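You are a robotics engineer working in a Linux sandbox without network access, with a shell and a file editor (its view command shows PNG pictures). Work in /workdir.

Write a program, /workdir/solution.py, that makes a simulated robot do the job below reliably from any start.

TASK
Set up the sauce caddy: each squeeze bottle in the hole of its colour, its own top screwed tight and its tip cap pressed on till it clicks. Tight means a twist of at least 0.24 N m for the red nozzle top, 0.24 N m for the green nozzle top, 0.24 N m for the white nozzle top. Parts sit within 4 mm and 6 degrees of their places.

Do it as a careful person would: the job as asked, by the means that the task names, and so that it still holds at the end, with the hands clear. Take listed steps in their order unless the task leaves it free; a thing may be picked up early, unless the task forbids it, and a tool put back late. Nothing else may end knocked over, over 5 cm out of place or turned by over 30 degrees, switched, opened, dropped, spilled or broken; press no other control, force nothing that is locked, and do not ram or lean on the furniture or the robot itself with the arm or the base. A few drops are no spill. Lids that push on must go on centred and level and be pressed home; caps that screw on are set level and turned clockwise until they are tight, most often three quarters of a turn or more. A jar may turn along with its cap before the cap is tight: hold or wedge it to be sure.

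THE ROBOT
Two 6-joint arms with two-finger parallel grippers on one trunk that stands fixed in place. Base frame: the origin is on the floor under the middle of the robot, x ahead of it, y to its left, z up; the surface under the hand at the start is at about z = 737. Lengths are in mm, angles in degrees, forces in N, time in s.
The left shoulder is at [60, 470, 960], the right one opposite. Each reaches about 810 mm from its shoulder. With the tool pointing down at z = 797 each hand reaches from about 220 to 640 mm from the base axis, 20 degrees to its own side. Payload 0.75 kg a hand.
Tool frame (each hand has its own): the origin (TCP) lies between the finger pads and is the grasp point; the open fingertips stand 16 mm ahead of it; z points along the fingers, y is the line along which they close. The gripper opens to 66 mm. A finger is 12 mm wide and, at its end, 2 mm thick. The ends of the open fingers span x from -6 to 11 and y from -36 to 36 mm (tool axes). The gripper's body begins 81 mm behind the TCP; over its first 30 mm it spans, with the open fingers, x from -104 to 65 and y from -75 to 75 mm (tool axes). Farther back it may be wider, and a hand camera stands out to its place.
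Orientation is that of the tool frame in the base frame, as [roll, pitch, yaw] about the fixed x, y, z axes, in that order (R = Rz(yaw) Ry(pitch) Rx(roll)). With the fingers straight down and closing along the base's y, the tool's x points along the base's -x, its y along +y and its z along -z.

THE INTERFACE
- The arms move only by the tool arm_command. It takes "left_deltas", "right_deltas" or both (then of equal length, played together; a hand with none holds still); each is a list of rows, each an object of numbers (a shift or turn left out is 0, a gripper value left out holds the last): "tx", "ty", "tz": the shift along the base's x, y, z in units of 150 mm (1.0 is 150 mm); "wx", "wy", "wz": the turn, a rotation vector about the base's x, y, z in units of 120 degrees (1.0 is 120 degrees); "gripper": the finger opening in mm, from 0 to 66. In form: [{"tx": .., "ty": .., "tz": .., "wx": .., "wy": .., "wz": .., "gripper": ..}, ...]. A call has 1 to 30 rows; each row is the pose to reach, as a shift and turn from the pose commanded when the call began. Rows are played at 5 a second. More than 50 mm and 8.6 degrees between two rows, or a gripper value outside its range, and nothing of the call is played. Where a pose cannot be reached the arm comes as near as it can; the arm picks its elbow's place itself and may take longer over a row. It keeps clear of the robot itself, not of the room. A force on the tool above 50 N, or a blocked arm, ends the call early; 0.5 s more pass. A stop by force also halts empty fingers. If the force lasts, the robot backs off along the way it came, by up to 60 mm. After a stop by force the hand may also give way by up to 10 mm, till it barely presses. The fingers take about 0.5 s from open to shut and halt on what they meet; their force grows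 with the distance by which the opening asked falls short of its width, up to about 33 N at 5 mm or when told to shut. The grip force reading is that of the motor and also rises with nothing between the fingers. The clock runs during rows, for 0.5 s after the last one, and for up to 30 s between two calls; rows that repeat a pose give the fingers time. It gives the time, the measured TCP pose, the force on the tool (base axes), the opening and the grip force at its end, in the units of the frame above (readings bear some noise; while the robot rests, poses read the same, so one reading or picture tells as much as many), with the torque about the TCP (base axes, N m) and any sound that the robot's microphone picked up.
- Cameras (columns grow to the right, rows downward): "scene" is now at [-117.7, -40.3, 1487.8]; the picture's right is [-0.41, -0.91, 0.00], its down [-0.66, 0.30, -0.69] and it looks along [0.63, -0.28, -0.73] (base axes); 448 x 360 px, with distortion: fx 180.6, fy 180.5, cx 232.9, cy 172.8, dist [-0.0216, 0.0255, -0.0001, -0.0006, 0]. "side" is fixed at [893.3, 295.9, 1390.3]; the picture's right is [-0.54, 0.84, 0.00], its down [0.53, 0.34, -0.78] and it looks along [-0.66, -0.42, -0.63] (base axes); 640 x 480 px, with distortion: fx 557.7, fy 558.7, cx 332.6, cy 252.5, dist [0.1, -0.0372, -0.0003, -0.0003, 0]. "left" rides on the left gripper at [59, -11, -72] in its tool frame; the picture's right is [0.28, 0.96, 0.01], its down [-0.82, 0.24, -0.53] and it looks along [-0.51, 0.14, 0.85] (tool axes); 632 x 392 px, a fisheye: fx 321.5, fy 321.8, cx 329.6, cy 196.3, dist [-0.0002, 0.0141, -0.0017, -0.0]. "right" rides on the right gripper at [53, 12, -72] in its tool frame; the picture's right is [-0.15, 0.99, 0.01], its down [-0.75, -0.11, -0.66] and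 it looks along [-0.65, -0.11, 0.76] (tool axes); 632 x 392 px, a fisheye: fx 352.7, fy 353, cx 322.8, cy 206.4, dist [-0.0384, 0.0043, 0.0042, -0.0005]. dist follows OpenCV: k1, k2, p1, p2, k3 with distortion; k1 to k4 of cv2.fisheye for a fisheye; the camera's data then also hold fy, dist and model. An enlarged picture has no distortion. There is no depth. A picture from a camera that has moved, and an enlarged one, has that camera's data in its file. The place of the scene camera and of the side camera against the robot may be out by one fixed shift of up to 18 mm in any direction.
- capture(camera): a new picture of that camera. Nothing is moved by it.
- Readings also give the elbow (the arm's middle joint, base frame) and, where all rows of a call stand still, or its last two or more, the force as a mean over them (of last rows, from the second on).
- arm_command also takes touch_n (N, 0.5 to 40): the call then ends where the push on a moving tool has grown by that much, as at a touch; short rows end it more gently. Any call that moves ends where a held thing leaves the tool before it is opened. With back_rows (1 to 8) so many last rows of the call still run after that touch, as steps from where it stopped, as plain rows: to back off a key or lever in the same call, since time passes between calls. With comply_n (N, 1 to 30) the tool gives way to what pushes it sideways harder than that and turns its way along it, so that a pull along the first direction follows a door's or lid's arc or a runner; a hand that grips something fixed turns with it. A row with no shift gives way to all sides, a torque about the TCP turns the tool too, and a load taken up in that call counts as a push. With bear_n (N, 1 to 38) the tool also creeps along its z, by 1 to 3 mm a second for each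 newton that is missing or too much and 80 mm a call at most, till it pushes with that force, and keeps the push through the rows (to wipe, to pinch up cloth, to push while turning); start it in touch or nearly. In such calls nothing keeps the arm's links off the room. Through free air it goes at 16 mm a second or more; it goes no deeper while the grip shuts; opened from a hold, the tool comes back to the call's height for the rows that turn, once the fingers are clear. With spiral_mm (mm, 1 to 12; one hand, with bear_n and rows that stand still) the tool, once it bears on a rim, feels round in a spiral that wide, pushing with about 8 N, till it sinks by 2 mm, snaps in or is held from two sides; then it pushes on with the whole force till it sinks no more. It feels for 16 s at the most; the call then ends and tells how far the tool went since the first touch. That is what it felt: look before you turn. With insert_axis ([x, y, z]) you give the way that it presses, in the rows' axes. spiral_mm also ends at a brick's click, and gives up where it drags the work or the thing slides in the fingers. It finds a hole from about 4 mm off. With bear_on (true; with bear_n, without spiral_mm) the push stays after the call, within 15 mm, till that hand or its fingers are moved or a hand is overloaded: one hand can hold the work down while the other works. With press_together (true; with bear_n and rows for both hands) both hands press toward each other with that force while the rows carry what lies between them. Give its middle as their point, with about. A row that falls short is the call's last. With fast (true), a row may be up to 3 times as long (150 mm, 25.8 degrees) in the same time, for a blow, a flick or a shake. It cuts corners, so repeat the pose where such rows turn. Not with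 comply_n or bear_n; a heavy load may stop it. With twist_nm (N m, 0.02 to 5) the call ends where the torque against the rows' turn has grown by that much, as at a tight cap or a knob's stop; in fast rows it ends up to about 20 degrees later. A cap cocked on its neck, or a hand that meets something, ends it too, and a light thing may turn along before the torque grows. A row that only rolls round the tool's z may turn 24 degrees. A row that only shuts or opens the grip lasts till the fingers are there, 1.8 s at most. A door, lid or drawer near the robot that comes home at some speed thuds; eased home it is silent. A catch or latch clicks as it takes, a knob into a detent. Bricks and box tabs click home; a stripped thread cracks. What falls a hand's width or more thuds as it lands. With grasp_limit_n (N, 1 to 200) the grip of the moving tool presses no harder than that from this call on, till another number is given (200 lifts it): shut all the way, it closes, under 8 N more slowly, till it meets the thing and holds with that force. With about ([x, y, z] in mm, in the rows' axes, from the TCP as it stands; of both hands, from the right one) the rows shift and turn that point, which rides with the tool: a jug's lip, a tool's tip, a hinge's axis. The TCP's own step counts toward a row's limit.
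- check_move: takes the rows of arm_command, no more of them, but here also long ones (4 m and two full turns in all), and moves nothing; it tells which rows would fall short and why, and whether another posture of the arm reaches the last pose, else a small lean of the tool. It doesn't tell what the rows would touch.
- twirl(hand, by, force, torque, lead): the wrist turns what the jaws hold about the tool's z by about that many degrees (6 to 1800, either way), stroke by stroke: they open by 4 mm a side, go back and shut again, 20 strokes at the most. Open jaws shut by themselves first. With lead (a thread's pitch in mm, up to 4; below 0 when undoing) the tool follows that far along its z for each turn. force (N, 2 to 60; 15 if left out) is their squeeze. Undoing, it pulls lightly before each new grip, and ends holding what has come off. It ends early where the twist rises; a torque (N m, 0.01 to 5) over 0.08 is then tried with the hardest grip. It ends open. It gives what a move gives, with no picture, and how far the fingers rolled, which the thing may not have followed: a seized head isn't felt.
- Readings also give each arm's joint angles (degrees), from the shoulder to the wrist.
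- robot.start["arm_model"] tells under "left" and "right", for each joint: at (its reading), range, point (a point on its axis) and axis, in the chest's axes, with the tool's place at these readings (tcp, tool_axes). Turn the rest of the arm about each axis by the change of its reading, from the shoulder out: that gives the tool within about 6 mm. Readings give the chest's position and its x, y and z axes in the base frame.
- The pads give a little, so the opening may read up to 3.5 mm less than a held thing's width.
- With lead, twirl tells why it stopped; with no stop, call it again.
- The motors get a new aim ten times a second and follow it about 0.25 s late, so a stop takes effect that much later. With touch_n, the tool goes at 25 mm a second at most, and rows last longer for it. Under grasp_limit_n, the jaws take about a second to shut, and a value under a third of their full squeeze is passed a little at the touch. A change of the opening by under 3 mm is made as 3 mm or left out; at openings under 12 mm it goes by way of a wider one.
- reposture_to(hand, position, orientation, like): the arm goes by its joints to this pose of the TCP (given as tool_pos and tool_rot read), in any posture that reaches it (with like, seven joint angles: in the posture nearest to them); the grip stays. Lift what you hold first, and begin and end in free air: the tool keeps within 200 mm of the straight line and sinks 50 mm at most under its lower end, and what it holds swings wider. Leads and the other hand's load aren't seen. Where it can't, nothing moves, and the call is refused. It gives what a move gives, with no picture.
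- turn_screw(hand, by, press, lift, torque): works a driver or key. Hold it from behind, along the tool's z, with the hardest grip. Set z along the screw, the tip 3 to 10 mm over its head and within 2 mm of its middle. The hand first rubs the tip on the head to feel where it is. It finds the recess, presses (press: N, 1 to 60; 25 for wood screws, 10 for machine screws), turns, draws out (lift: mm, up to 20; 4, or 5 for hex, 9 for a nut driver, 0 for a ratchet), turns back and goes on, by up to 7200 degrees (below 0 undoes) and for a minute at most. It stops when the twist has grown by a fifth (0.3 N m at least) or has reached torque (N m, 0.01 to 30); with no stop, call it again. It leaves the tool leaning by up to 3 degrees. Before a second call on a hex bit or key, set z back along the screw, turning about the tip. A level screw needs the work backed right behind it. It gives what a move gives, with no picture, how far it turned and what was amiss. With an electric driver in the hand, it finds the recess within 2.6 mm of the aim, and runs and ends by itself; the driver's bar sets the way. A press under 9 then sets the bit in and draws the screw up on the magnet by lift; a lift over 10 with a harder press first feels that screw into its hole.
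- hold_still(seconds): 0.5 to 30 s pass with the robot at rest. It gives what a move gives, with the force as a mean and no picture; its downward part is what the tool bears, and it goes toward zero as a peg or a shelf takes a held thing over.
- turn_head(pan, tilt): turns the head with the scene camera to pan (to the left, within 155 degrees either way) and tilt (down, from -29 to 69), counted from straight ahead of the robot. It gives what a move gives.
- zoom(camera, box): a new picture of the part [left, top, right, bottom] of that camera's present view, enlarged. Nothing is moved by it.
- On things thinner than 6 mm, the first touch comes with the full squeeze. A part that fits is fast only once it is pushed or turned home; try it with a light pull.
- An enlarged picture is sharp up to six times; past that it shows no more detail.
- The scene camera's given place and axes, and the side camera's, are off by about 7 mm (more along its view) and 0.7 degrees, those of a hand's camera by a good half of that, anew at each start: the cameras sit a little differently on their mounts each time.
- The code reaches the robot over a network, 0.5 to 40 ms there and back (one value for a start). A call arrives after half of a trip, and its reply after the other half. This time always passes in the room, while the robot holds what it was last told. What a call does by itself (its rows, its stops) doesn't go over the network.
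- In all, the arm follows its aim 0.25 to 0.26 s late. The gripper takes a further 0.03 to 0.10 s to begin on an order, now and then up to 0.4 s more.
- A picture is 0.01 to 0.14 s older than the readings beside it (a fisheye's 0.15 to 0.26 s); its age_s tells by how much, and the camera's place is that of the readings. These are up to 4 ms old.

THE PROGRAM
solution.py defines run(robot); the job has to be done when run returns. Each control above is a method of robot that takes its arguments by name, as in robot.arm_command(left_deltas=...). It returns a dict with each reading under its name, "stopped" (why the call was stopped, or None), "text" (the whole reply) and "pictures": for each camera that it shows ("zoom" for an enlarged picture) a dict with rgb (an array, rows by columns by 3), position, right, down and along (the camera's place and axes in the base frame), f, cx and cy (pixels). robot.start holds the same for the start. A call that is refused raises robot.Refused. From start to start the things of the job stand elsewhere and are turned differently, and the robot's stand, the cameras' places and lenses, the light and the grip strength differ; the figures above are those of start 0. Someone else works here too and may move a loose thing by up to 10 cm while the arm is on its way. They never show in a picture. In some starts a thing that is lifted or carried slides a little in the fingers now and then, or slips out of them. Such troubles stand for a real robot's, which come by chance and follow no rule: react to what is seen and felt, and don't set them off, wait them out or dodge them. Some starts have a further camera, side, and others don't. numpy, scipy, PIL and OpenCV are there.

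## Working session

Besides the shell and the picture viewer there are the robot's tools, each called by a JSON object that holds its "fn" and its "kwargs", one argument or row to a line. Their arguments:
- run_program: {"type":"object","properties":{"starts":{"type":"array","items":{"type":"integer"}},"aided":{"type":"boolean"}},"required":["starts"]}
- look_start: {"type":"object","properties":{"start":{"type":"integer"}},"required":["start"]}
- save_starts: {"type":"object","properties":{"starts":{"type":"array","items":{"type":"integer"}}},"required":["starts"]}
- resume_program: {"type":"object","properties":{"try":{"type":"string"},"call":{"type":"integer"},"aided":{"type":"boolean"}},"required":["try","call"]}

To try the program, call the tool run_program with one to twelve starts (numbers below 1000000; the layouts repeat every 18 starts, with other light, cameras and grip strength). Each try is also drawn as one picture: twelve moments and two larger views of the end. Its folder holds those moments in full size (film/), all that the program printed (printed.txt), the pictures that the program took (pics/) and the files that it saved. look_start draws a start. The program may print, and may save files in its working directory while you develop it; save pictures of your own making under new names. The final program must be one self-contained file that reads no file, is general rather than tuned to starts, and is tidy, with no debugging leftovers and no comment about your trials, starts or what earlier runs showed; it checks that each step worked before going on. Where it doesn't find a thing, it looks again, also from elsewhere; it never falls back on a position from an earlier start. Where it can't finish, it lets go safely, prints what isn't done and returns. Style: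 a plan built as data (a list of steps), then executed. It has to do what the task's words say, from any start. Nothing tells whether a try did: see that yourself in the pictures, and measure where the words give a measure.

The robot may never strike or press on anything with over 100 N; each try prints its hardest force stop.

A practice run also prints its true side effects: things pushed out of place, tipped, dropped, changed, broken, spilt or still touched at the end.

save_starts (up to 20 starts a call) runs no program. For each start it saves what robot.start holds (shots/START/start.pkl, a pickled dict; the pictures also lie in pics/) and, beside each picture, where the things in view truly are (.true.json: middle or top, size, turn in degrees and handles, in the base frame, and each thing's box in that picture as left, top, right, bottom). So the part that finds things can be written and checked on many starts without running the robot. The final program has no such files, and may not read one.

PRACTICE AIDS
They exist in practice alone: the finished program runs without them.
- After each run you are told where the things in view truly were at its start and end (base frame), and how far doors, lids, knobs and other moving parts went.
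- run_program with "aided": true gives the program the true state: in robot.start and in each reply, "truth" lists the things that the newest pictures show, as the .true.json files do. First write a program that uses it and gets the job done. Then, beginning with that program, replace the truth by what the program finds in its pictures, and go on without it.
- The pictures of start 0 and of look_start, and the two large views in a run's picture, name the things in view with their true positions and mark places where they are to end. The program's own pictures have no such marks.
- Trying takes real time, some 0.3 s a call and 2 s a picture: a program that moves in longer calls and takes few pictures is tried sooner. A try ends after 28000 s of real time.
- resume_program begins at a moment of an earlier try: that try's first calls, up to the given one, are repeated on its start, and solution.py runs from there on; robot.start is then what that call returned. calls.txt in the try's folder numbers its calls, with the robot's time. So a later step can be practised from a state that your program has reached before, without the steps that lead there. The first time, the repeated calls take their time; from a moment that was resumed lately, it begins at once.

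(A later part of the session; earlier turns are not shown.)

```bash
cd /workdir; cat dev/src/35_find.py dev/src/40_arm.py dev/src/50_belief.py
```

```text
# ---------------------------------------------------------------- finding things that may lie anywhere

COLOURS = "red", "green", "white"
BOARD = np.array([420.0, 150.0, 10.0])  # half its length, half its width, its thickness
RESTS = {BOTTLE: ([0], [90]), TOP: ([0], [123]), CAP: ([90], [0, 180])}  # usual and rare leans of the axis


def underside(shape, pose):
    """The height of the lowest point of a turned part."""
    return float((pose.p[2] + shape.h * pose.axis[2] - shape.r * norm(pose.axis[:2])).min())


def resting(shape, R, point):
    """The pose of a part that lies with given axes on a point."""
    pose = Pose(point - R @ shape.middle, R)
    return pose + (point[2] - underside(shape, pose)) * Z


def settled(shape, axis):
    """The axes of a part that has come to rest with its axis near a direction."""
    lean = min(sum(RESTS[shape], []), key=lambda lean: abs(lean - angle(axis, Z)))
    return rz(heading(axis)) @ ry(lean)


def level_grid(frame, half_x, half_y, step):
    xs, ys = (np.arange(-(half // step), half // step + 1) * step for half in (half_x, half_y))
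    return frame(np.dstack([*np.meshgrid(xs, ys), np.zeros((len(ys), len(xs)))]))


def support(board, point):
    """The point below on the board, or beside it on the table."""
    local = board.inv(point)
    return board([local[0], local[1], 0 if (np.abs(local[:2]) < BOARD[:2]).all() else -BOARD[2]])


def find_board(view, height):
    """The middle of the board's face, with y toward the far side, or None."""
    found, step = [], 4
    light = np.log(cv2.blur(view.rgb.astype(np.float32), (3, 3)) + 20)
    yellow = np.clip(light[..., 1] - light[..., 2], 0, 0.4)
    length, width = (2 * BOARD[:2] / step).astype(int)
    for yaw in range(-130, -49):
        grid = level_grid(Pose([440, 0, height], rz(yaw)), 720, 400, step)
        flat = view.sample(yellow, grid)
        inner, outer = (cv2.boxFilter(flat, -1, (length + rim, width + rim), normalize=False) for rim in (0, 10))
        core = cv2.boxFilter(flat, -1, (length - 10, width - 10), normalize=False)
        total = ((inner - core) - (outer - inner)) / (10 * (length + width))
        found.append((total.max(), Pose(grid.reshape(-1, 3)[total.argmax()], rz(yaw))))
    contrast, board = max(found, key=lambda item: item[0])
    return board if contrast > 0.05 else None


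def label_colours(view, pose):
    """The colours of the caddy's labels, in the order of its holes."""
    shares = [{colour: view.sample(view.colour(colour), level_grid(pose @ Pose(label), 28, 9, 3)).mean()
               for colour in COLOURS} for label in CADDY.LABELS]
    return max(permutations(COLOURS), key=lambda order: sum(share[colour] for share, colour in zip(shares, order)))


def find_caddy(view, board):
    """Looks for a row of three labels and fits the caddy there."""
    found, pitch = [], 14
    step = norm(CADDY.HOLES[1] - CADDY.HOLES[0]) / pitch
    for yaw in range(0, 180, 4):
        grid = level_grid(Pose(board([0, 0, CADDY.PLATE]), rz(yaw)), 450, 450, step)
        maps = [view.sample(view.colour(colour), grid) for colour in COLOURS]
        maps = [np.clip(cv2.blur(m, (9, 3)) - cv2.blur(m, (11, 9)), 0, 0.35) for m in maps]
        total = np.max([np.roll(a, pitch, 1) + b + np.roll(c, -pitch, 1) for a, b, c in permutations(maps)], 0)
        total *= (np.abs(board.inv(grid)[..., :2]) < BOARD[:2] + 30).all(-1)
        found.append((total.max(), yaw, grid.reshape(-1, 3)[total.argmax()]))
    fits = []
    for (_, yaw, label), flip in product(sorted(found, key=lambda item: -item[0])[:4], (0, 180)):
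        guess = Pose(label - rz(yaw + flip) @ CADDY.LABELS[1], rz(yaw + flip))
        part = view.part(guess(CADDY.middle), 200)
        if part:
            fits.append(locate(part, CADDY, None, guess, np.diag([25, 25, 100, 0.3, 0.3, 9]),
                               turns=[rz(a) for a in (0, -2, 2, -4, 4)]))
    return max(fits, key=lambda fit: fit.score, default=None)


def find_part(view, shape, colour, leans, board, others):
    """Tries a part all over the board and round it; gives the best (merit, fit)."""
    step, found, results = 56, [], []
    turns = [rz(yaw) @ ry(lean) for lean in leans for yaw in range(0, 360, 20 if lean % 180 else 360)]
    tint = view.colour(colour).copy()
    if colour == "white":  # a white bottle takes on the colour of the board below it
        tint = 1 - view.colour("red") - view.colour("green") if shape is BOTTLE else tint * view.rgb.min(2) / 200
    for other, pose in others:
        tint[view.outline(pose(other.hull))] = 0
    view.cache["tint"] = tint

    def likeliness(part, pose):
        inside = part.outline(pose(shape.hull))
        size = 2 * int(0.6 * shape.radius * part.scale(pose.p)) + 3
        outside = (cv2.dilate(np.uint8(inside), np.ones((size, size))) > 0) & ~inside
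        if not inside.any() or not outside.any():
            return 0.0
        own = part.cache["tint"][inside].mean() + 1e-3
        contrast = 1 if shape is BOTTLE else max(0, 1 - part.cache["tint"][outside].mean() / own)
        beyond = max(0, board.inv(pose(shape.middle))[1] - BOARD[1] - 20)
        return min(1, 1.5 * own) * contrast / (1 + (beyond / 30) ** 2)

    for cell in level_grid(board, BOARD[0] + 90, BOARD[1] + 75, step).reshape(-1, 3):
        guesses = [resting(shape, R, support(board, cell)) for R in turns]
        part = view.part(guesses[0](shape.middle), shape.size / 2 + 0.7 * step)
        if part and part.cache["tint"].max() > 0.3:
            found += [(score * likeliness(part, pose), pose)
                      for score, pose in match(part, shape, colour, guesses, 0.6 * step, others, keep=6)[0]]
    for _, pose in sorted(found, key=lambda item: -item[0]):
        middle, rise = view.project(pose(shape.middle)), pose(shape.middle)[2] - underside(shape, pose)
        foot = support(board, view.on_plane(middle, board.p[2] + rise))
        pose = resting(shape, pose.R, support(board, view.on_plane(middle, foot[2] + rise)))
        part = view.part(pose(shape.middle), shape.size / 2 + 20)
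        if len(results) < 6 and part and all(norm(pose.p - fit.pose.p) > 8 for _, fit in results):
            fit = locate(part, shape, colour, pose, np.diag([9, 9, 9, 16, 16, 36]), others)
            results.append((fit.score * min(1, fit.count / 40) * likeliness(part, fit.pose), fit))
    return max(results, key=lambda item: item[0], default=(0, None))


# ---------------------------------------------------------------- the arms

class Arm:
    """Kinematics and readings of one arm. A posture is six joint angles."""
    LOW, HIGH = np.array([-175, -104, 2, -175, -105, -175.0]), np.array([175, 70, 178, 175, 126, 175.0])
    SCATTER = np.array([0.05, 0.15, 0.14, 0.11, 0.13, 0.1])  # of where a joint stops
    STIFFNESS = np.array([43, 265, 227, 10, 37, 10.4])  # N m a radian
    UPPER, FORE, HAND = np.array([60, 0, 300.0]), 300.0, 199.7

    def __init__(self, side, start):
        self.side, self.sign = side, 1 if side == "left" else -1
        self.shoulder = np.array([60.0, 470.0 * self.sign, 960.0])
        self.signs = np.array([-self.sign, 1, 1, -self.sign, 1, -self.sign])
        self.lead = np.zeros(6)  # how far each motor's aim is ahead of its joint
        self.read(start)
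        self.lens = View(start["pictures"][side])
        self.mount = self.reading.inv @ self.lens.pose

    def read(self, reply):
        s = self.side
        self.reading = Pose(reply[s + "_tool_pos"], from_angles(*reply[s + "_tool_rot"]))
        self.opening = reply[s + "_grip_width"]
        self.q = np.delete(reply[s + "_joint angles"], 2) * self.signs
        slope, miss = self.slope(self.q), self.tool(self.q).gap(self.reading)
        self.q = self.q + np.linalg.solve(slope.T @ slope + np.eye(6), slope.T @ miss)

    def links(self, q):
        """Places and axes of the upper arm, the forearm and the tool, for one or many postures."""
        q = np.asarray(q, float).T
        upper = rz(q[0]) @ ry(q[1])
        fore = upper @ ry(q[2])
        tool = fore @ rz(q[3]) @ ry(q[4]) @ rz(q[5])
        elbow = self.shoulder + upper @ self.UPPER
        tcp = elbow + self.FORE * fore[..., 2] + self.HAND * tool[..., 2]
        return (self.shoulder + 0 * elbow, upper), (elbow, fore), (tcp, tool)

    def tool(self, q):
        return Pose(*self.links(q)[2])

    def slope(self, q, point=(0, 0, 0)):
        """How a point of the tool shifts and turns with each joint."""
        here = self.tool(q) @ Pose(point)
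        return np.array([here.gap(self.tool(q + 0.01 * e) @ Pose(point)) for e in np.eye(6)]).T / 0.01

    def postures(self, pose, margin=2.0):
        """The postures with the elbow up that bring the tool to a pose."""
        wrist = pose.p - self.HAND * pose.axis - self.shoulder
        far, upper, kink = norm(wrist), norm(self.UPPER), angle(self.UPPER, Z)
        if not 120 < far < upper + self.FORE - 1.5 * margin:
            return []
        bend = math.degrees(math.acos((far ** 2 - upper ** 2 - self.FORE ** 2) / (2 * upper * self.FORE)))
        rise = math.degrees(math.acos((far ** 2 + upper ** 2 - self.FORE ** 2) / (2 * upper * far)))
        arm = [heading(wrist), angle(wrist, Z) - rise - kink, bend + kink]
        M = (rz(arm[0]) @ ry(arm[1] + arm[2])).T @ pose.R
        roll, pitch, spin = heading(M[:, 2]), angle(M[:, 2], Z), heading([-M[2, 0], M[2, 1]])
        both = np.r_[arm, roll, pitch, spin], np.r_[arm, wrap(roll + 180), -pitch, wrap(spin + 180)]
        return [q for q in both if (q > self.LOW + margin).all() and (q < self.HIGH - margin).all()]

    def nearest(self, pose, q, margin=0.5):
        return min(self.postures(pose, margin), key=lambda other: np.abs(other - q).sum(), default=None)

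    def softness(self, q):
        """How far gravity pulls each joint off its aim, and how far the aim must lead to overcome friction."""
        (_, upper), (elbow, fore), (tcp, tool) = self.links(q)
        near, wrist, hand = (np.array([elbow, elbow + self.FORE * fore[:, 2], tcp - 90 * tool[:, 2]])
                             - self.shoulder) @ rz(q[0])[:, 0]
        lever = np.cross(tool[:, 2], -Z) @ fore
        droop = [0, (1.27 * near + 2.3 * hand) / 1000, 1.33 * (hand - near) / 1000, 0.37 * lever[2],
                 0.12 * lever @ rz(q[3])[:, 1], 0]
        return np.array(droop), np.array([0.13, 0.4 + abs(near + wrist + 0.35 * hand) / 1050, 0.38, 0.1, 0.2, 0.14])

    def strain(self, q, force):
        """How far the aims must lead for the tool to push with a force."""
        return np.degrees(np.degrees(self.slope(q)[:3].T) @ force / 1000 / self.STIFFNESS)

    @property
    def aim(self):
        return self.q + self.lead - self.softness(self.q)[0]

    def aims(self, path):
        """What to tell the motors so that the joints follow a path in spite of gravity and friction."""
        aims, last, lead = [self.aim], self.q, self.lead
        for q in path:
            droop, band = self.softness(q)
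            ahead = np.where(np.abs(q - last) > 0.02, band * np.sign(q - last), lead)
            if len(aims) == 1 and np.abs(ahead - lead).max() > 0.5:
                aims.append(aims[0] + ahead - lead)
            aims.append(q + ahead - droop)
            last, lead = q, ahead
        return aims

    def note_move(self, before, aim):
        """Keeps track of the leads: a joint that went the way it was led is at the edge of its band."""
        droop, band = self.softness(self.q)
        lead = aim + droop - self.q
        self.lead = np.where((self.q - before) * np.sign(lead) > 0.15, band * np.sign(lead), np.clip(lead, -band, band))


# ---------------------------------------------------------------- what is known, and how surely

class Belief:
    """A Kalman filter over named six-number values: poses, and the errors of an arm's joints."""

    def __init__(self):
        self.values, self.slots, self.cov, self.used = {}, {}, np.zeros((0, 0)), set()

    def __getitem__(self, key):
        self.used.add(key)
        return self.values[key]

    def put(self, key, value, spread):
        """Starts a value afresh."""
        if key not in self.slots:
            self.slots[key] = slice(len(self.cov), len(self.cov) + 6)
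            self.cov = np.pad(self.cov, (0, 6))
        self.values[key] = value
        self.cov[self.slots[key]] = self.cov[:, self.slots[key]] = 0
        self.loosen(key, spread)

    def loosen(self, key, spread):
        self.cov[self.slots[key], self.slots[key]] += np.diag(np.square(spread)) if np.ndim(spread) == 1 else spread

    def fade(self, key, kept, spread):
        """Lets a passing error die away while a new one takes its place."""
        self.values[key] = self.values[key] * kept
        self.cov[self.slots[key]] *= kept[:, None]
        self.cov[:, self.slots[key]] *= kept
        self.loosen(key, spread * np.sqrt(1 - kept ** 2))

    def nudge(self, key, step):
        value = self.values[key]
        self.values[key] = value.nudged(step) if isinstance(value, Pose) else value + step

    def slope(self, function):
        """A pose that depends on the values, and how it changes with each of them."""
        self.used = set()
        pose, slope = function(), np.zeros((6, len(self.cov)))
        for key, i in product(list(self.used), range(6)):
            value = self.values[key]
            self.nudge(key, 0.01 * np.eye(6)[i])
            slope[:, self.slots[key].start + i] = pose.gap(function()) / 0.01
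            self.values[key] = value
        return pose, slope

    def doubt(self, function):
        slope = self.slope(function)[1]
        return slope @ self.cov @ slope.T

    def rebase(self, key, function):
        """Replaces a pose by one that follows from the present values."""
        self.values[key], slope = self.slope(function)
        change = np.eye(len(self.cov))
        change[self.slots[key]] = slope
        self.cov = change @ self.cov @ change.T

    def observe(self, function, seen, info, gate):
        """Takes in a measured pose unless it is more of a surprise than `gate`; gives that surprise."""
        weights, axes = np.linalg.eigh((info + info.T) / 2)
        root = (axes * np.sqrt(np.maximum(weights, 0))).T
        before, step = dict(self.values), np.zeros(len(self.cov))
        for _ in range(2):
            pose, slope = self.slope(function)
            slope = root @ slope
            miss = root @ pose.gap(seen) + slope @ step
            inverse = np.linalg.inv(slope @ self.cov @ slope.T + np.eye(6))
            surprise, gain = math.sqrt(miss @ inverse @ miss), self.cov @ slope.T @ inverse
            self.values, step = dict(before), gain @ miss
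            if surprise > gate:
                return surprise
            for key, slot in self.slots.items():
                self.nudge(key, step[slot])
        self.cov -= gain @ slope @ self.cov
        self.cov = (self.cov + self.cov.T) / 2
        return surprise


class Thing:
    """A part of the job. Its pose is kept relative to its parent: an arm, another thing or the room (None)."""

    def __init__(self, name, shape, colour=None):
        self.name, self.shape, self.colour = name, shape, colour
        self.parent = None
        self.known = self.inspected = self.fastened = False
```

```bash
cd /workdir; cat dev/src/60_rig.py
```

```text
# ---------------------------------------------------------------- moving and looking

TABLE_HEIGHT = 737.0  # roughly; the true height is measured


class Trouble(Exception):
    """A step did not work out."""


def centred(shape, pose):
    return Pose(pose(shape.middle), pose.R)


def stretched(across, along, axis):
    """Covariance with one spread across an axis and another along it."""
    return across ** 2 * np.eye(3) + (along ** 2 - across ** 2) * np.outer(axis, axis)


def stacked(shift, tilt):
    return np.block([[shift, np.zeros((3, 3))], [np.zeros((3, 3)), tilt]])


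class Rig:
    """The robot with its estimate of itself and of the things."""
    JOINT_ERROR, JOINT_PLAY = np.array([1.3, 0.6, 0.6, 3.2, 1.6, 2.6]), np.array([0.04, 0.05, 0.08, 0.15, 0.15, 0.15])

    def __init__(self, robot):
        self.robot, self.belief, self.things = robot, Belief(), []
        self.left, self.right = self.arms = Arm("left", robot.start), Arm("right", robot.start)
        self.head = View(robot.start["pictures"]["scene"])
        self.floor, self.clicks = Thing("face of the board", None), 0
        self.belief.put(self.floor, Pose([440, 0, TABLE_HEIGHT + BOARD[2]]), [0.01, 0.01, 10, 0.4, 0.4, 0.01])
        self.belief.put("scene", Pose(), [9, 9, 12, 0.6, 0.6, 0.6])
        for arm in self.arms:
            self.belief.put((arm, "error"), np.zeros(6), self.JOINT_ERROR)
            self.belief.put((arm, "play"), np.zeros(6), self.JOINT_PLAY)
            self.belief.put((arm, "mount"), Pose(), [2.5, 2.5, 7, 0.25, 0.25, 0.25])

    def other(self, arm):
        return self.left if arm is self.right else self.right

    # where things truly are

    def error(self, arm):
        return self.belief[arm, "error"] + self.belief[arm, "play"]

    def posture(self, arm):
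        return arm.q + self.error(arm)

    def pose(self, item):
        """The estimated true pose of an arm's tool or of a thing."""
        if item is None:
            return Pose()
        if isinstance(item, Arm):
            return item.tool(self.posture(item))
        return self.pose(item.parent) @ self.belief[item]

    def camera(self, arm):
        """The estimated true pose of an arm's camera, or of the scene camera for None."""
        if arm is None:
            return self.head.pose @ self.belief["scene"]
        return self.pose(arm) @ arm.mount @ self.belief[arm, "mount"]

    def place(self, thing, parent, pose, spread):
        """Starts the estimate of a thing afresh, from its pose in the parent's frame."""
        thing.parent, thing.known = parent, True
        self.belief.put(thing, pose, np.full(6, 0.01))
        self.unsettle(thing, spread[:3], spread[3:])

    def hand_over(self, thing, parent, shift=0.5, tilt=1.0):
        """From now on the thing moves with another parent."""
        self.belief.rebase(thing, lambda: self.pose(parent).inv @ self.pose(thing))
        thing.parent = parent
        self.unsettle(thing, shift, tilt)

    def unsettle(self, thing, shift, tilt):
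        """The thing may have shifted and turned about its middle."""
        lever = np.eye(6)
        lever[:3, 3:] = np.cross(self.belief[thing].R @ thing.shape.middle, np.eye(3)).T * math.pi / 180
        self.belief.loosen(thing, lever @ np.diag(np.square(np.r_[np.ones(3) * shift, np.ones(3) * tilt])) @ lever.T)

    # moving

    def call(self, control, **arguments):
        reply = getattr(self.robot, control)(**arguments)
        self.clicks += any(sound in str(reply.get("heard")) for sound in ("snap", "click"))
        for arm in self.arms:
            before = arm.q
            arm.read(reply)
            self.belief.fade((arm, "play"), np.exp(-np.abs(arm.q - before) / 3), self.JOINT_PLAY)
        return reply

    def command(self, arm, steps, opening=None, **options):
        """Plays rows, each a shift and turn from the present aim."""
        rows = [dict(zip(("tx", "ty", "tz", "wx", "wy", "wz"), map(float, step / np.repeat([150, 120], 3))))
                for step in steps]
        if opening is not None:
            rows[0]["gripper"] = float(opening)
        return self.call("arm_command", **{arm.side + "_deltas": rows}, **options)

    def grip(self, arm, opening, **options):
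        return self.command(arm, np.zeros((2, 6)), opening, **options)

    def follow(self, arm, path, **options):
        """Takes the arm through true postures; gives the last reply."""
        aims = arm.aims([q - self.error(arm) for q in path])
        start, poses = arm.tool(aims[0]), []
        for a, b in zip(aims, aims[1:]):
            gap = arm.tool(a).gap(arm.tool(b))
            count = int(max(norm(gap[:3]) / 42, norm(gap[3:]) / 7.5)) + 1
            poses += [arm.tool(q) for q in np.linspace(a, b, count + 1)[1:]]
        poses.append(poses[-1])
        before = arm.q
        for mark in range(0, len(poses), 30):
            reply = self.command(arm, [start.gap(pose) for pose in poses[mark:mark + 30]], **options)
            start = poses[mark:mark + 30][-1]
            if reply["stopped"]:
                arm.lead = arm.softness(arm.q)[0]
                return reply
        arm.note_move(before, aims[-1])
        return reply

    def line(self, arm, start, pose, step=8.0):
        """Postures along the straight way from a posture to a pose, or None if the arm can't go there."""
        here, path = arm.tool(start), [start]
        gap = here.gap(pose)
        count = int(max(norm(gap[:3]) / step, norm(gap[3:]) * 4 / step)) + 1
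        for share in np.arange(1, count + 1) / count:
            q = arm.nearest(here.nudged(share * gap), path[-1])
            if q is None or np.abs(q - path[-1]).max() > 12 + step:
                return None
            path.append(q)
        return path[1:]

    def glide(self, arm, pose, step=8.0, **options):
        path = self.line(arm, self.posture(arm), pose, step)
        if path is None:
            raise Trouble(f"the {arm.side} arm can't reach that far")
        return self.follow(arm, path, **options)

    def trace(self, arm, poses):
        """Takes the tool through poses that lie close together, one a row."""
        path = [self.posture(arm)]
        for pose in poses:
            path += self.line(arm, path[-1], pose) or [None]
            if path[-1] is None:
                raise Trouble(f"the {arm.side} arm can't reach that far")
        return self.follow(arm, path[1:])

    def settle(self, arm, pose, across, along, tilt, axis=None, point=(0, 0, 0), tries=6):
        """Brings a point of the tool to within some slack of its goal, moving only the joints that help."""
        axis = pose.axis if axis is None else axis
        weigh = stacked(stretched(across ** -0.5, along ** -0.5, axis), stretched(tilt ** -0.5, 0.6, axis))
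        while True:
            q = self.posture(arm)
            miss = weigh @ (arm.tool(q) @ Pose(point)).gap(pose @ Pose(point))
            if norm(miss) < 1 or not tries:
                return norm(miss)
            plans, tries, slope = [], tries - 1, weigh @ arm.slope(q, point)
            for used in list(product((0, 1), repeat=6))[1:]:
                step = np.linalg.solve((slope * used).T @ (slope * used) + 0.02 * np.eye(6), (slope * used).T @ miss)
                step = np.where(np.abs(step) > arm.SCATTER / 2, step, 0)
                plans.append((norm(slope @ step - miss) ** 2 + norm(slope * (step != 0) * arm.SCATTER) ** 2
                              + 99 * (not step.any()), step))
            step = min(plans, key=lambda plan: plan[0])[1]
            run_up = np.sign(step) * np.where(np.abs(step) < 3 * arm.SCATTER, 3 * arm.SCATTER, 0)
            self.follow(arm, [q - run_up] * 2 * bool(run_up.any()) + [q + step] * 2)

    def relax(self, arm, opening=None, **options):
        """Takes the leads off, so that friction holds the joints where they are; may work the fingers too."""
        aim = arm.aim
        arm.lead = np.zeros(6)
        return self.command(arm, [arm.tool(aim).gap(arm.tool(arm.aim))] * 2, opening, **options)

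    def roll(self, arm, degrees, push=0.0, wait=1, **options):
        """Turns the hand about its own axis, pushing down if asked to."""
        start, rows = arm.tool(arm.aim), math.ceil(abs(degrees) / (16 if options else 23))
        extra = arm.strain(arm.q, -push * Z)
        arm.lead = arm.lead + extra
        pushed = arm.tool(arm.aim)
        steps = [start.gap(pushed @ Pose(R=rz(degrees * min(i / rows, 1)))) for i in range(not push, rows + wait + 1)]
        reply = self.command(arm, steps, **options)
        if reply["stopped"]:
            arm.lead = arm.softness(arm.q)[0]
        return reply

    # looking

    def picture(self, arm, point=None, radius=None):
        """A picture from an arm's camera or the scene camera, enlarged about a point if one is given."""
        name, lens = (arm.side, arm.lens) if arm else ("scene", self.head)
        pose = self.camera(arm)
        if point is not None:
            at = lens.pose(pose.inv(point))
            half = np.clip(radius * lens.scale(at), lens.size[0] / 12, None) * np.array([1, 1 if arm else 0.8])
            middle = np.clip(lens.project(at), np.minimum(half, lens.size / 2), np.maximum(lens.size - half, lens.size / 2))
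        if point is None or half[0] > 0.3 * lens.size[0]:
            return View(self.robot.capture(camera=name)["pictures"][name], pose, arm)
        box = [int(round(v)) for v in np.r_[middle - half, middle + half]]
        return View(self.robot.zoom(camera=name, box=box)["pictures"]["zoom"], pose, arm)

    def doubt(self, arm, shape, where):
        """Covariance, in the room's axes, of a shape's middle and turn as a camera will find them."""
        axes = stacked(*[self.camera(arm).R] * 2)
        return axes @ self.belief.doubt(lambda: self.camera(arm).inv @ centred(shape, where())) @ axes.T

    def measure(self, view, shape, colour, where, covers=(), least=0.42, gate=5.0, spread=None):
        """Fits a shape near where it should be and takes the result in; gives the fit, or None."""
        view.pose = self.camera(view.arm)
        doubt = spread ** 2 * np.eye(6) if spread else self.doubt(view.arm, shape, where)
        fit = locate(view, shape, colour, where(), doubt, covers)
        if fit.score < least or fit.count < 30:
            return None
        seen = view.pose.inv @ centred(shape, fit.pose)
        blur = norm(seen.p) / view.focal[0]
        floor = stacked(stretched(0.08 + 0.15 * blur, (0.002 + 0.25 * blur / shape.size) * norm(seen.p), unit(seen.p)),
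                        (0.15 + 15 * blur / shape.size) ** 2 * np.eye(3))
        axes = stacked(*[view.pose.R] * 2)
        info = axes.T @ fit.info @ axes
        surprise = self.belief.observe(lambda: self.camera(view.arm).inv @ centred(shape, where()), seen,
                                       np.linalg.solve(np.eye(6) + info @ floor, info), gate)
        return fit if surprise <= gate else None

    def covers(self, thing):
        """What may hide a part of a thing."""
        return [(other.shape, self.pose(other)) for other in self.things if other.known and other is not thing] \
            + [(Fingers(arm.opening), self.pose(arm)) for arm in self.arms]

    def check(self, view, thing, **options):
        """Measures a thing in a picture that is already taken."""
        return self.measure(view, thing.shape, thing.colour, lambda: self.pose(thing), self.covers(thing), **options)

    def sight(self, arm, thing, **options):
        """Takes an enlarged picture of a thing and measures it there."""
        spread = math.sqrt(np.linalg.eigvalsh(self.doubt(arm, thing.shape, lambda: self.pose(thing))[:3, :3])[-1])
        view = self.picture(arm, self.pose(thing)(thing.shape.middle), 0.55 * thing.shape.size + 2.5 * spread + 3)
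        return self.check(view, thing, **options)

    def sight_fingers(self, arm):
        """Finds how the camera truly sits on its hand."""
        view = self.picture(arm, self.pose(arm)(5 * Z), arm.opening / 2 + 16)
        return self.measure(view, Fingers(arm.opening), "dark", lambda: self.pose(arm), least=0.6)
```

```bash
cd /workdir; cat dev/src/70_plan.py dev/src/75_survey.py
```

```text
# ---------------------------------------------------------------- room to move

class Solid:
    """A box, or a cylinder about z, between two corners in some frame."""

    def __init__(self, frame, low, high, round_=False, pad=0.0):
        self.pose = frame @ Pose(np.add(low, high) / 2)
        self.half, self.round = np.abs(np.subtract(high, low)) / 2 + pad, round_

    def distance(self, points):
        local = np.abs((points - self.pose.p) @ self.pose.R)
        over = local - self.half
        if self.round:
            over[..., 0], over[..., 1] = np.hypot(local[..., 0], local[..., 1]) - self.half[0], -1e3
        return np.linalg.norm(np.maximum(over, 0), axis=-1) + np.minimum(over.max(-1), 0)


def skin(low, high, spacing):
    """Points all over the surface of a box."""
    grid = np.array(list(product(*[np.linspace(a, b, int((b - a) / spacing) + 2) for a, b in zip(low, high)])))
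    return grid[((grid == low) | (grid == high)).any(1)]


class Planner(Rig):
    """Finds postures and ways that keep the arms clear of everything."""
    BODY = [((-42, -76, -120), (32, 76, -78)), ((-112, -24, -138), (-42, 24, -92)), ((32, -26, -110), (68, 26, -60)),
            ((-44, -48, -230), (44, 48, -120))]
    FOREARM = (-36, -40, -30), (36, 40, 300)
    BODY_POINTS, FOREARM_POINTS = np.vstack([skin(*box, 30) for box in BODY]), skin(*FOREARM, 45)
    FINGER_POINTS = np.linspace(Fingers.CORNERS[:-1], Fingers.CORNERS[1:], 3).reshape(-1, 3)

    def __init__(self, robot):
        super().__init__(robot)
        self.stand = [Solid(Pose(), (-400, -800, 0), (140, 800, 845))]
        self.stand += [Solid(Pose(arm.shoulder), (-90, -90, -200), (90, 90, 50), True) for arm in self.arms]
        self.furniture = [Solid(Pose(), (140, -900, 0), (1000, 900, TABLE_HEIGHT + 165))]
        self.chance, self.whim = np.random.default_rng(0), 0.0  # the whim varies the choices after a failure
        self.caution = 0.0  # more room round the things, for plans that are made in advance
        self.home = {arm: arm.postures(Pose([300, 430 * arm.sign, 1130], pointing(-10 * arm.sign, 0)))[0]
                     for arm in self.arms}

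    def carried(self, thing, item):
        return thing is item or thing.parent is item or (isinstance(thing.parent, Thing)
                                                         and self.carried(thing.parent, item))

    @contextmanager
    def cautious(self):
        self.caution = 3.5
        try:
            yield
        finally:
            self.caution = 0.0

    def held(self, arm):
        return next((thing for thing in self.things if thing.parent is arm), None)

    def idle(self):
        return [arm for arm in self.arms if not self.held(arm)]

    def arm_solids(self, arm, q, opening):
        _, fore, tool = (Pose(*link) for link in arm.links(q))
        solids = [Solid(tool, *box, pad=self.caution) for box in self.BODY] + [Solid(fore, *self.FOREARM)]
        for i, side in product(range(3), ([1, 1, 1], [1, -1, 1])):
            corners = (np.vstack(Fingers.CORNERS[i:i + 2]) + Y * opening / 2) * side
            solids.append(Solid(tool, corners.min(0), corners.max(0)))
        return solids

    def obstacles(self, arm, without=()):
        """All that the arm could run into, but for some things (with what they carry) or the other arm."""
        solids = self.stand + self.furniture
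        for thing in self.things:
            if thing.known and not any(self.carried(thing, item) for item in (arm, *without)):
                pad = self.caution + 3 * (thing.parent is self.floor and not thing.inspected and thing.shape is not CADDY)
                solids += [Solid(self.pose(thing), *solid, pad=pad) for solid in thing.shape.solids]
        for other in self.arms:
            if other is not arm and other not in without:
                solids += self.arm_solids(other, self.posture(other), other.opening)
        return solids

    def load(self, arm):
        """Points on what the hand holds, in its own frame."""
        return np.vstack([np.zeros((0, 3))] + [(self.pose(arm).inv @ self.pose(thing))(thing.shape.hull)
                                               for thing in self.things if thing.known and self.carried(thing, arm)])

    def room(self, arm, postures, solids, opening=None, load=()):
        """For each posture, how near the arm and its load come to any of the solids."""
        finger = self.FINGER_POINTS + Y * (arm.opening if opening is None else opening) / 2
        hand = np.vstack([self.BODY_POINTS, finger, finger * [1, -1, 1], np.reshape(load, (-1, 3))])
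        _, fore, tool = arm.links(np.atleast_2d(postures))
        points = np.concatenate([local @ R.transpose(0, 2, 1) + p[:, None]
                                 for local, (p, R) in ((hand, tool), (self.FOREARM_POINTS, fore))], 1)
        least = np.full(len(points), 60.0)
        for solid in solids:
            near = solid.distance(tool[0] - 90 * tool[1][..., 2]) < 330
            near |= solid.distance(fore[0] + 150 * fore[1][..., 2]) < 230
            if near.any():
                least[near] = np.minimum(least[near], solid.distance(points[near]).min(1))
        return least

    def options(self, arm, pose, margin=6.0):
        """The usable postures for a pose, each with a measure of how awkward it is."""
        return [(q, max(0, 22 - abs(q[4])) + max(0, abs(q[3]) - 60) / 8 + max(0, abs(q[5]) - 100) / 15
                 + max(0, 42 - q[2]) / 2)
                for q in arm.postures(pose, margin) if abs(q[3]) < 110 and abs(q[4]) > 10]

    def route(self, arm, goal, wanted=30.0):
        """Postures on a way to the goal that keeps `wanted` clear, or as nearly as its ends allow."""
        start, solids, load = self.posture(arm), self.obstacles(arm), self.load(arm)
        ends = self.room(arm, [start, goal], solids, load=load)
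        rise = np.array([0, -1, 0, 0, 1, 0])
        ways = [[start + a * rise, goal + b * rise]
                for a, b in sorted(product((0, 7, 15, 25), repeat=2), key=sum)]
        ways += [[start + a * rise, self.home[arm], goal + b * rise] for a, b in product((0, 10, 25), repeat=2)]
        ways += [[q + self.chance.normal(size=6) * [10, 8, 12, 10, 15, 15] + 12 * rise for q in (start, goal)]
                 for _ in range(60)]
        best = -math.inf, None
        for vias in ways:
            path = [start]
            for q in [np.clip(q, arm.LOW + 15, arm.HIGH - 15) if np.abs(q - start).max() * np.abs(q - goal).max() > 0
                      else q for q in vias] + [goal]:
                count = math.ceil(np.abs((q - path[-1]) / [2.5, 2.5, 3.5, 6, 6, 7]).max())
                path += list(np.linspace(path[-1], q, count + 1)[1:])
            tcp = arm.links(path)[2][0]
            needed = np.minimum(wanted, np.minimum(*[end - 3 + 0.15 * np.linalg.norm(tcp - tcp[i], axis=1)
                                                     for end, i in zip(ends, (0, -1))]))
            spare = ((self.room(arm, path, solids, load=load) - needed) / np.maximum(needed, 6)).min()
            best = max(best, (spare, path), key=lambda item: item[0])
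            if spare >= 0:
                break
        if best[0] < -0.5:
            raise Trouble(f"the {arm.side} arm finds no clear way")
        return best[1][1:] or [goal]

    def travel(self, arm, goal):
        reply = self.follow(arm, self.route(arm, goal))
        if np.abs(self.posture(arm) - goal).max() > 12 and not reply["stopped"]:
            q = goal - self.error(arm)
            reply = self.call("reposture_to", hand=arm.side, position=list(arm.tool(q).p),
                              orientation=to_angles(arm.tool(q).R), like=list(np.insert(q * arm.signs, 2, 0)))
            arm.lead = np.zeros(6)
        if not reply["stopped"] and 5 < norm(self.pose(arm).p - arm.tool(goal).p) < 50:
            reply = self.follow(arm, [goal])
        if reply["stopped"] or norm(self.pose(arm).p - arm.tool(goal).p) > 25:
            raise Trouble(f"the {arm.side} arm was held up on its way")

    def parked(self, arm):
        return np.abs(self.posture(arm) - self.home[arm]).max() < 10

    def park(self, arm):
        if not self.parked(arm):
            self.travel(arm, self.home[arm])

    def make_room(self, arm):
        """Parks the other arm unless it holds something."""
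        if not self.held(self.other(arm)):
            self.park(self.other(arm))

    def choose(self, arm, candidates, solids, opening, least=3.0, load=(), near=None):
        """Of (cost, poses in a row) the cheapest that can be passed with room to spare: (cost, postures) or None."""
        ranked = []
        for cost, poses in candidates:
            for q, awkward in self.options(arm, poses[0]):
                detour = 0 if near is None else np.abs(q - near).sum() / 25
                ranked.append((cost + awkward + detour + self.whim * self.chance.random(), q, poses))
        best = None
        for cost, q, poses in sorted(ranked, key=lambda item: item[0]):
            if best and cost >= best[0]:
                break
            row = [q]
            for pose in poses[1:]:
                row.append(arm.nearest(pose, row[-1], 5))
                if row[-1] is None or np.abs(row[-1] - row[-2]).max() > 50:
                    break
            else:
                between = np.linspace(row[:-1] or row, row[1:] or row, 4).reshape(-1, 6)
                room = self.room(arm, between, solids, opening, load).min()
                cost += max(0, least + 12 - room) * 1.5 + sum(max(0, 42 - q[2]) / 2 for q in row[1:2])
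                if room >= least and (not best or cost < best[0]):
                    best = cost, row
        return best


# ---------------------------------------------------------------- keeping track of the things

Kit = namedtuple("Kit", "bottle top cap")
HOLE_DEPTH = CADDY.PLATE - CADDY.FLOOR


class Surveyor(Planner):
    """Finds the things, first from afar and then from near."""

    def __init__(self, robot):
        super().__init__(robot)
        self.board, self.caddy, self.holes = None, Thing("caddy", CADDY), {}
        self.kits = {colour: Kit(Thing(f"{colour} bottle", BOTTLE, colour), Thing(f"{colour} top", TOP, colour),
                                 Thing(f"{colour} cap", CAP, colour)) for colour in COLOURS}
        self.things = [self.caddy] + [thing for things in zip(*self.kits.values()) for thing in things]

    def middle(self, thing):
        return self.pose(thing)(thing.shape.middle)

    def nearest_arm(self, point):
        return min(self.arms, key=lambda arm: norm(point - arm.shoulder))

    def hole(self, bottle):
        return self.pose(self.caddy) @ Pose(self.holes[bottle.colour])

    def in_hole(self, bottle, height):
        """Whether a bottle stands in its hole with its foot at most that high over the plate."""
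        pose = self.hole(bottle).inv @ self.pose(bottle)
        return norm(pose.p[:2]) < 5 and angle(pose.axis, Z) < 6 and pose.p[2] < height

    def stowed(self, bottle):
        return bottle.known and not isinstance(bottle.parent, Arm) and self.in_hole(bottle, 5 - HOLE_DEPTH)

    def panorama(self, pan=0.0, tilt=52.0):
        self.call("turn_head", pan=pan, tilt=tilt)
        self.head = View(self.robot.capture(camera="scene")["pictures"]["scene"])
        points = np.array(list(product((320, 570), (-390, 0, 390), [self.pose(self.floor).p[2] + 20])))
        return View.stitched([self.picture(None, point, 0.25 * norm(point - self.head.eye)) for point in points])

    def survey(self, pan=0.0):
        """Looks at everything with the scene camera, and seeks afresh what has left its place."""
        view = self.panorama(pan)
        if self.board is None:
            self.furnish(view)
        for thing in self.things:
            if not thing.fastened and not (thing.known and self.confirm(view, thing)):
                self.seek(view, thing)
        self.furnish(view)
        return view

    def furnish(self, view):
        """Sets up the table, the board and the space behind it, where the leaflet may stand."""
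        view.pose, floor = self.camera(view.arm), self.pose(self.floor)
        board = find_board(view, floor.p[2]) or self.board
        if board is None:
            raise Trouble("the board is not in sight")
        self.board = board = floor @ Pose((floor.inv(board.p)) * [1, 1, 0], rz(heading(board.R[:, 0])))
        self.furniture = [Solid(board, (-2000, -230, -100), (2000, 1000, -BOARD[2] - 5)),
                          Solid(board, (-BOARD[0], -BOARD[1], -50), (*BOARD[:2], -5))]
        back = board @ Pose([0, BOARD[1] + 20, -BOARD[2]], axis_turn(1, 2, -20))
        walls = [Solid(back, (x, 0, 0), (x + 70, 200, 300)) for x in range(-350, 350, 70)]
        self.furniture += [wall for wall in walls
                           if all(wall.distance(self.middle(thing)) > 20 for thing in self.things if thing.known)]

    def confirm(self, view, thing):
        """Whether a wide picture shows a thing where it should be."""
        view.pose = self.camera(view.arm)
        part = view.part(self.middle(thing), thing.shape.reach + 40)
        self.unsettle(thing, 1, 0.5)
        return part and self.check(part, thing)

    def seek(self, view, thing):
        """Looks for a thing all over a wide picture; gives whether it is there."""
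        view.pose = self.camera(view.arm)
        if thing is self.caddy:
            fit = find_caddy(view, self.board)
            if fit is None or fit.score < 0.55:
                return False
            self.holes = dict(zip(label_colours(view, fit.pose), CADDY.HOLES))
            middle = view.on_plane(view.project(fit.pose(CADDY.middle)), self.board.p[2] + CADDY.PLATE)
            pose, spread = Pose(middle - CADDY.middle, rz(heading(fit.pose.R[:, 0]))), [40, 40, 0.5, 0.1, 0.1, 4]
        else:
            others = [(other.shape, self.pose(other)) for other in self.things
                      if other.known and not self.carried(other, thing) and (other.shape, thing.shape) != (CADDY, BOTTLE)]
            merit, fit = 0, None
            for leans in RESTS[thing.shape]:
                if merit < (0.5 if thing.shape is BOTTLE else 0.35):
                    merit, fit = max((merit, fit), find_part(view, thing.shape, thing.colour, leans, self.board, others),
                                     key=lambda item: item[0])
            if merit < (0.45 if thing.known else 0.22):
                return False
            pose, spread = self.rest_of(view, thing.shape, fit.pose)
        self.place(thing, self.floor, self.pose(self.floor).inv @ pose, spread)
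        thing.inspected = False
        part = view.part(self.middle(thing), thing.shape.reach + 12)
        if not (part and self.check(part, thing, least=0.3, spread=4)):
            self.place(thing, self.floor, self.pose(self.floor).inv @ pose, np.minimum(spread, [8, 8, 8, 20, 20, 20]))
        return True

    def rest_of(self, view, shape, seen):
        """How a part that was seen from afar lies on what is below it, and how surely."""
        R, middle = settled(shape, seen.axis), seen(shape.middle)
        for _ in range(3):
            pose = resting(shape, R, support(self.board, middle))
            middle = view.on_plane(view.project(seen(shape.middle)), pose(shape.middle)[2])
        if abs((np.abs(self.board.inv(middle)[:2]) - BOARD[:2]).max()) < 14:
            return pose, [40, 40, 5, 8, 8, 20]
        return pose, [40, 40, 1, 1, 1, 20]

    def face(self, arm, point, distances, headings, rolls, clear):
        """Takes an arm's camera to where it sees a point; gives whether it could."""
        ahead, candidates = heading(point - arm.shoulder), []
        for far, off, roll, tilt in product(distances, headings, rolls, range(0, 70, 10)):
            R = pointing(ahead + off, tilt, roll)
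            cost = tilt / 10 + abs(off - headings[0]) / 10 + (far - distances[0]) / 20
            candidates.append((cost, [Pose(point - R @ (arm.mount.p + far * unit([-0.4, 0, 1])), R)]))
        way = self.choose(arm, candidates, self.obstacles(arm), 66, clear, near=self.posture(arm))
        if way:
            self.travel(arm, way[1][0])
        return bool(way)

    def calibrate(self, arm):
        """Learns an arm's errors from its own fingers and from views of the caddy."""
        self.make_room(arm)
        self.grip(arm, 40)
        seen, fingers = 0, False
        for off, roll in (0, 180), (-35, -80), (35, 80), (0, 0), (-20, 130), (20, -130):
            if seen < 3 and self.face(arm, self.middle(self.caddy), (280, 340, 400), (off, off - 15, off + 15), [roll], 45):
                seen += bool(self.sight(arm, self.caddy))
                fingers = fingers or self.sight_fingers(arm)
        if seen < 2:
            self.caddy.known = False
            raise Trouble(f"the {arm.side} camera doesn't find the caddy")

    def search(self, thing):
        """Looks for a thing from above, place by place, with the hands' cameras."""
        for along in sorted((-300, -100, 100, 300), key=lambda along: along * (1 if thing.shape is BOTTLE else -1)):
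            point = self.board([along, 0, 0])
            arm = self.nearest_arm(point)
            self.make_room(arm)
            if self.face(arm, point, (330, 380), (0, -30, 30), (0, 180), 45) and self.seek(self.picture(arm), thing):
                return
        raise Trouble(f"the {thing.name} is nowhere to be seen")

    def inspect(self, thing):
        """Finds from near how a part lies, and for a cap which of its ends is open."""
        arm = self.nearest_arm(self.middle(thing))
        self.make_room(arm)
        self.grip(arm, 66)
        if not self.face(arm, self.middle(thing), (170, 210, 260), (0, -30, 30, -60, 60), (0, 180), 25):
            raise Trouble(f"the {thing.name} is out of reach")
        view = self.picture(arm, self.middle(thing), thing.shape.reach + 15)
        pose, doubt = self.pose(thing), np.diag([16, 16, 9, 25, 25, 100])
        lying = angle(pose.axis, Z) > 45
        choices = [[rz(a + b) for b in range(0, 90, 15)] for a in range(0, 360, 90)] if lying else [None]
        fit = max((locate(view, thing.shape, thing.colour, pose, doubt, self.covers(thing), turns)
                   for turns in choices), key=lambda fit: fit.score * min(1, fit.count / 40))
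        self.place(thing, self.floor, self.pose(self.floor).inv @ fit.pose, [4, 4, 2, 3, 3, 3])
        if not self.check(view, thing):
            self.lose(thing)
        thing.inspected = True

    def find_again(self, arm, thing, shift=1.5, tilt=1.0):
        """Measures a thing that should not have moved much."""
        for slack in 1, 4:
            self.unsettle(thing, slack * shift, slack * tilt)
            if self.sight(arm, thing):
                return
        self.lose(thing)

    def lose(self, thing):
        thing.known = thing.fastened or isinstance(thing.parent, Arm)
        raise Trouble(f"the {thing.name} is not where it should be")
```

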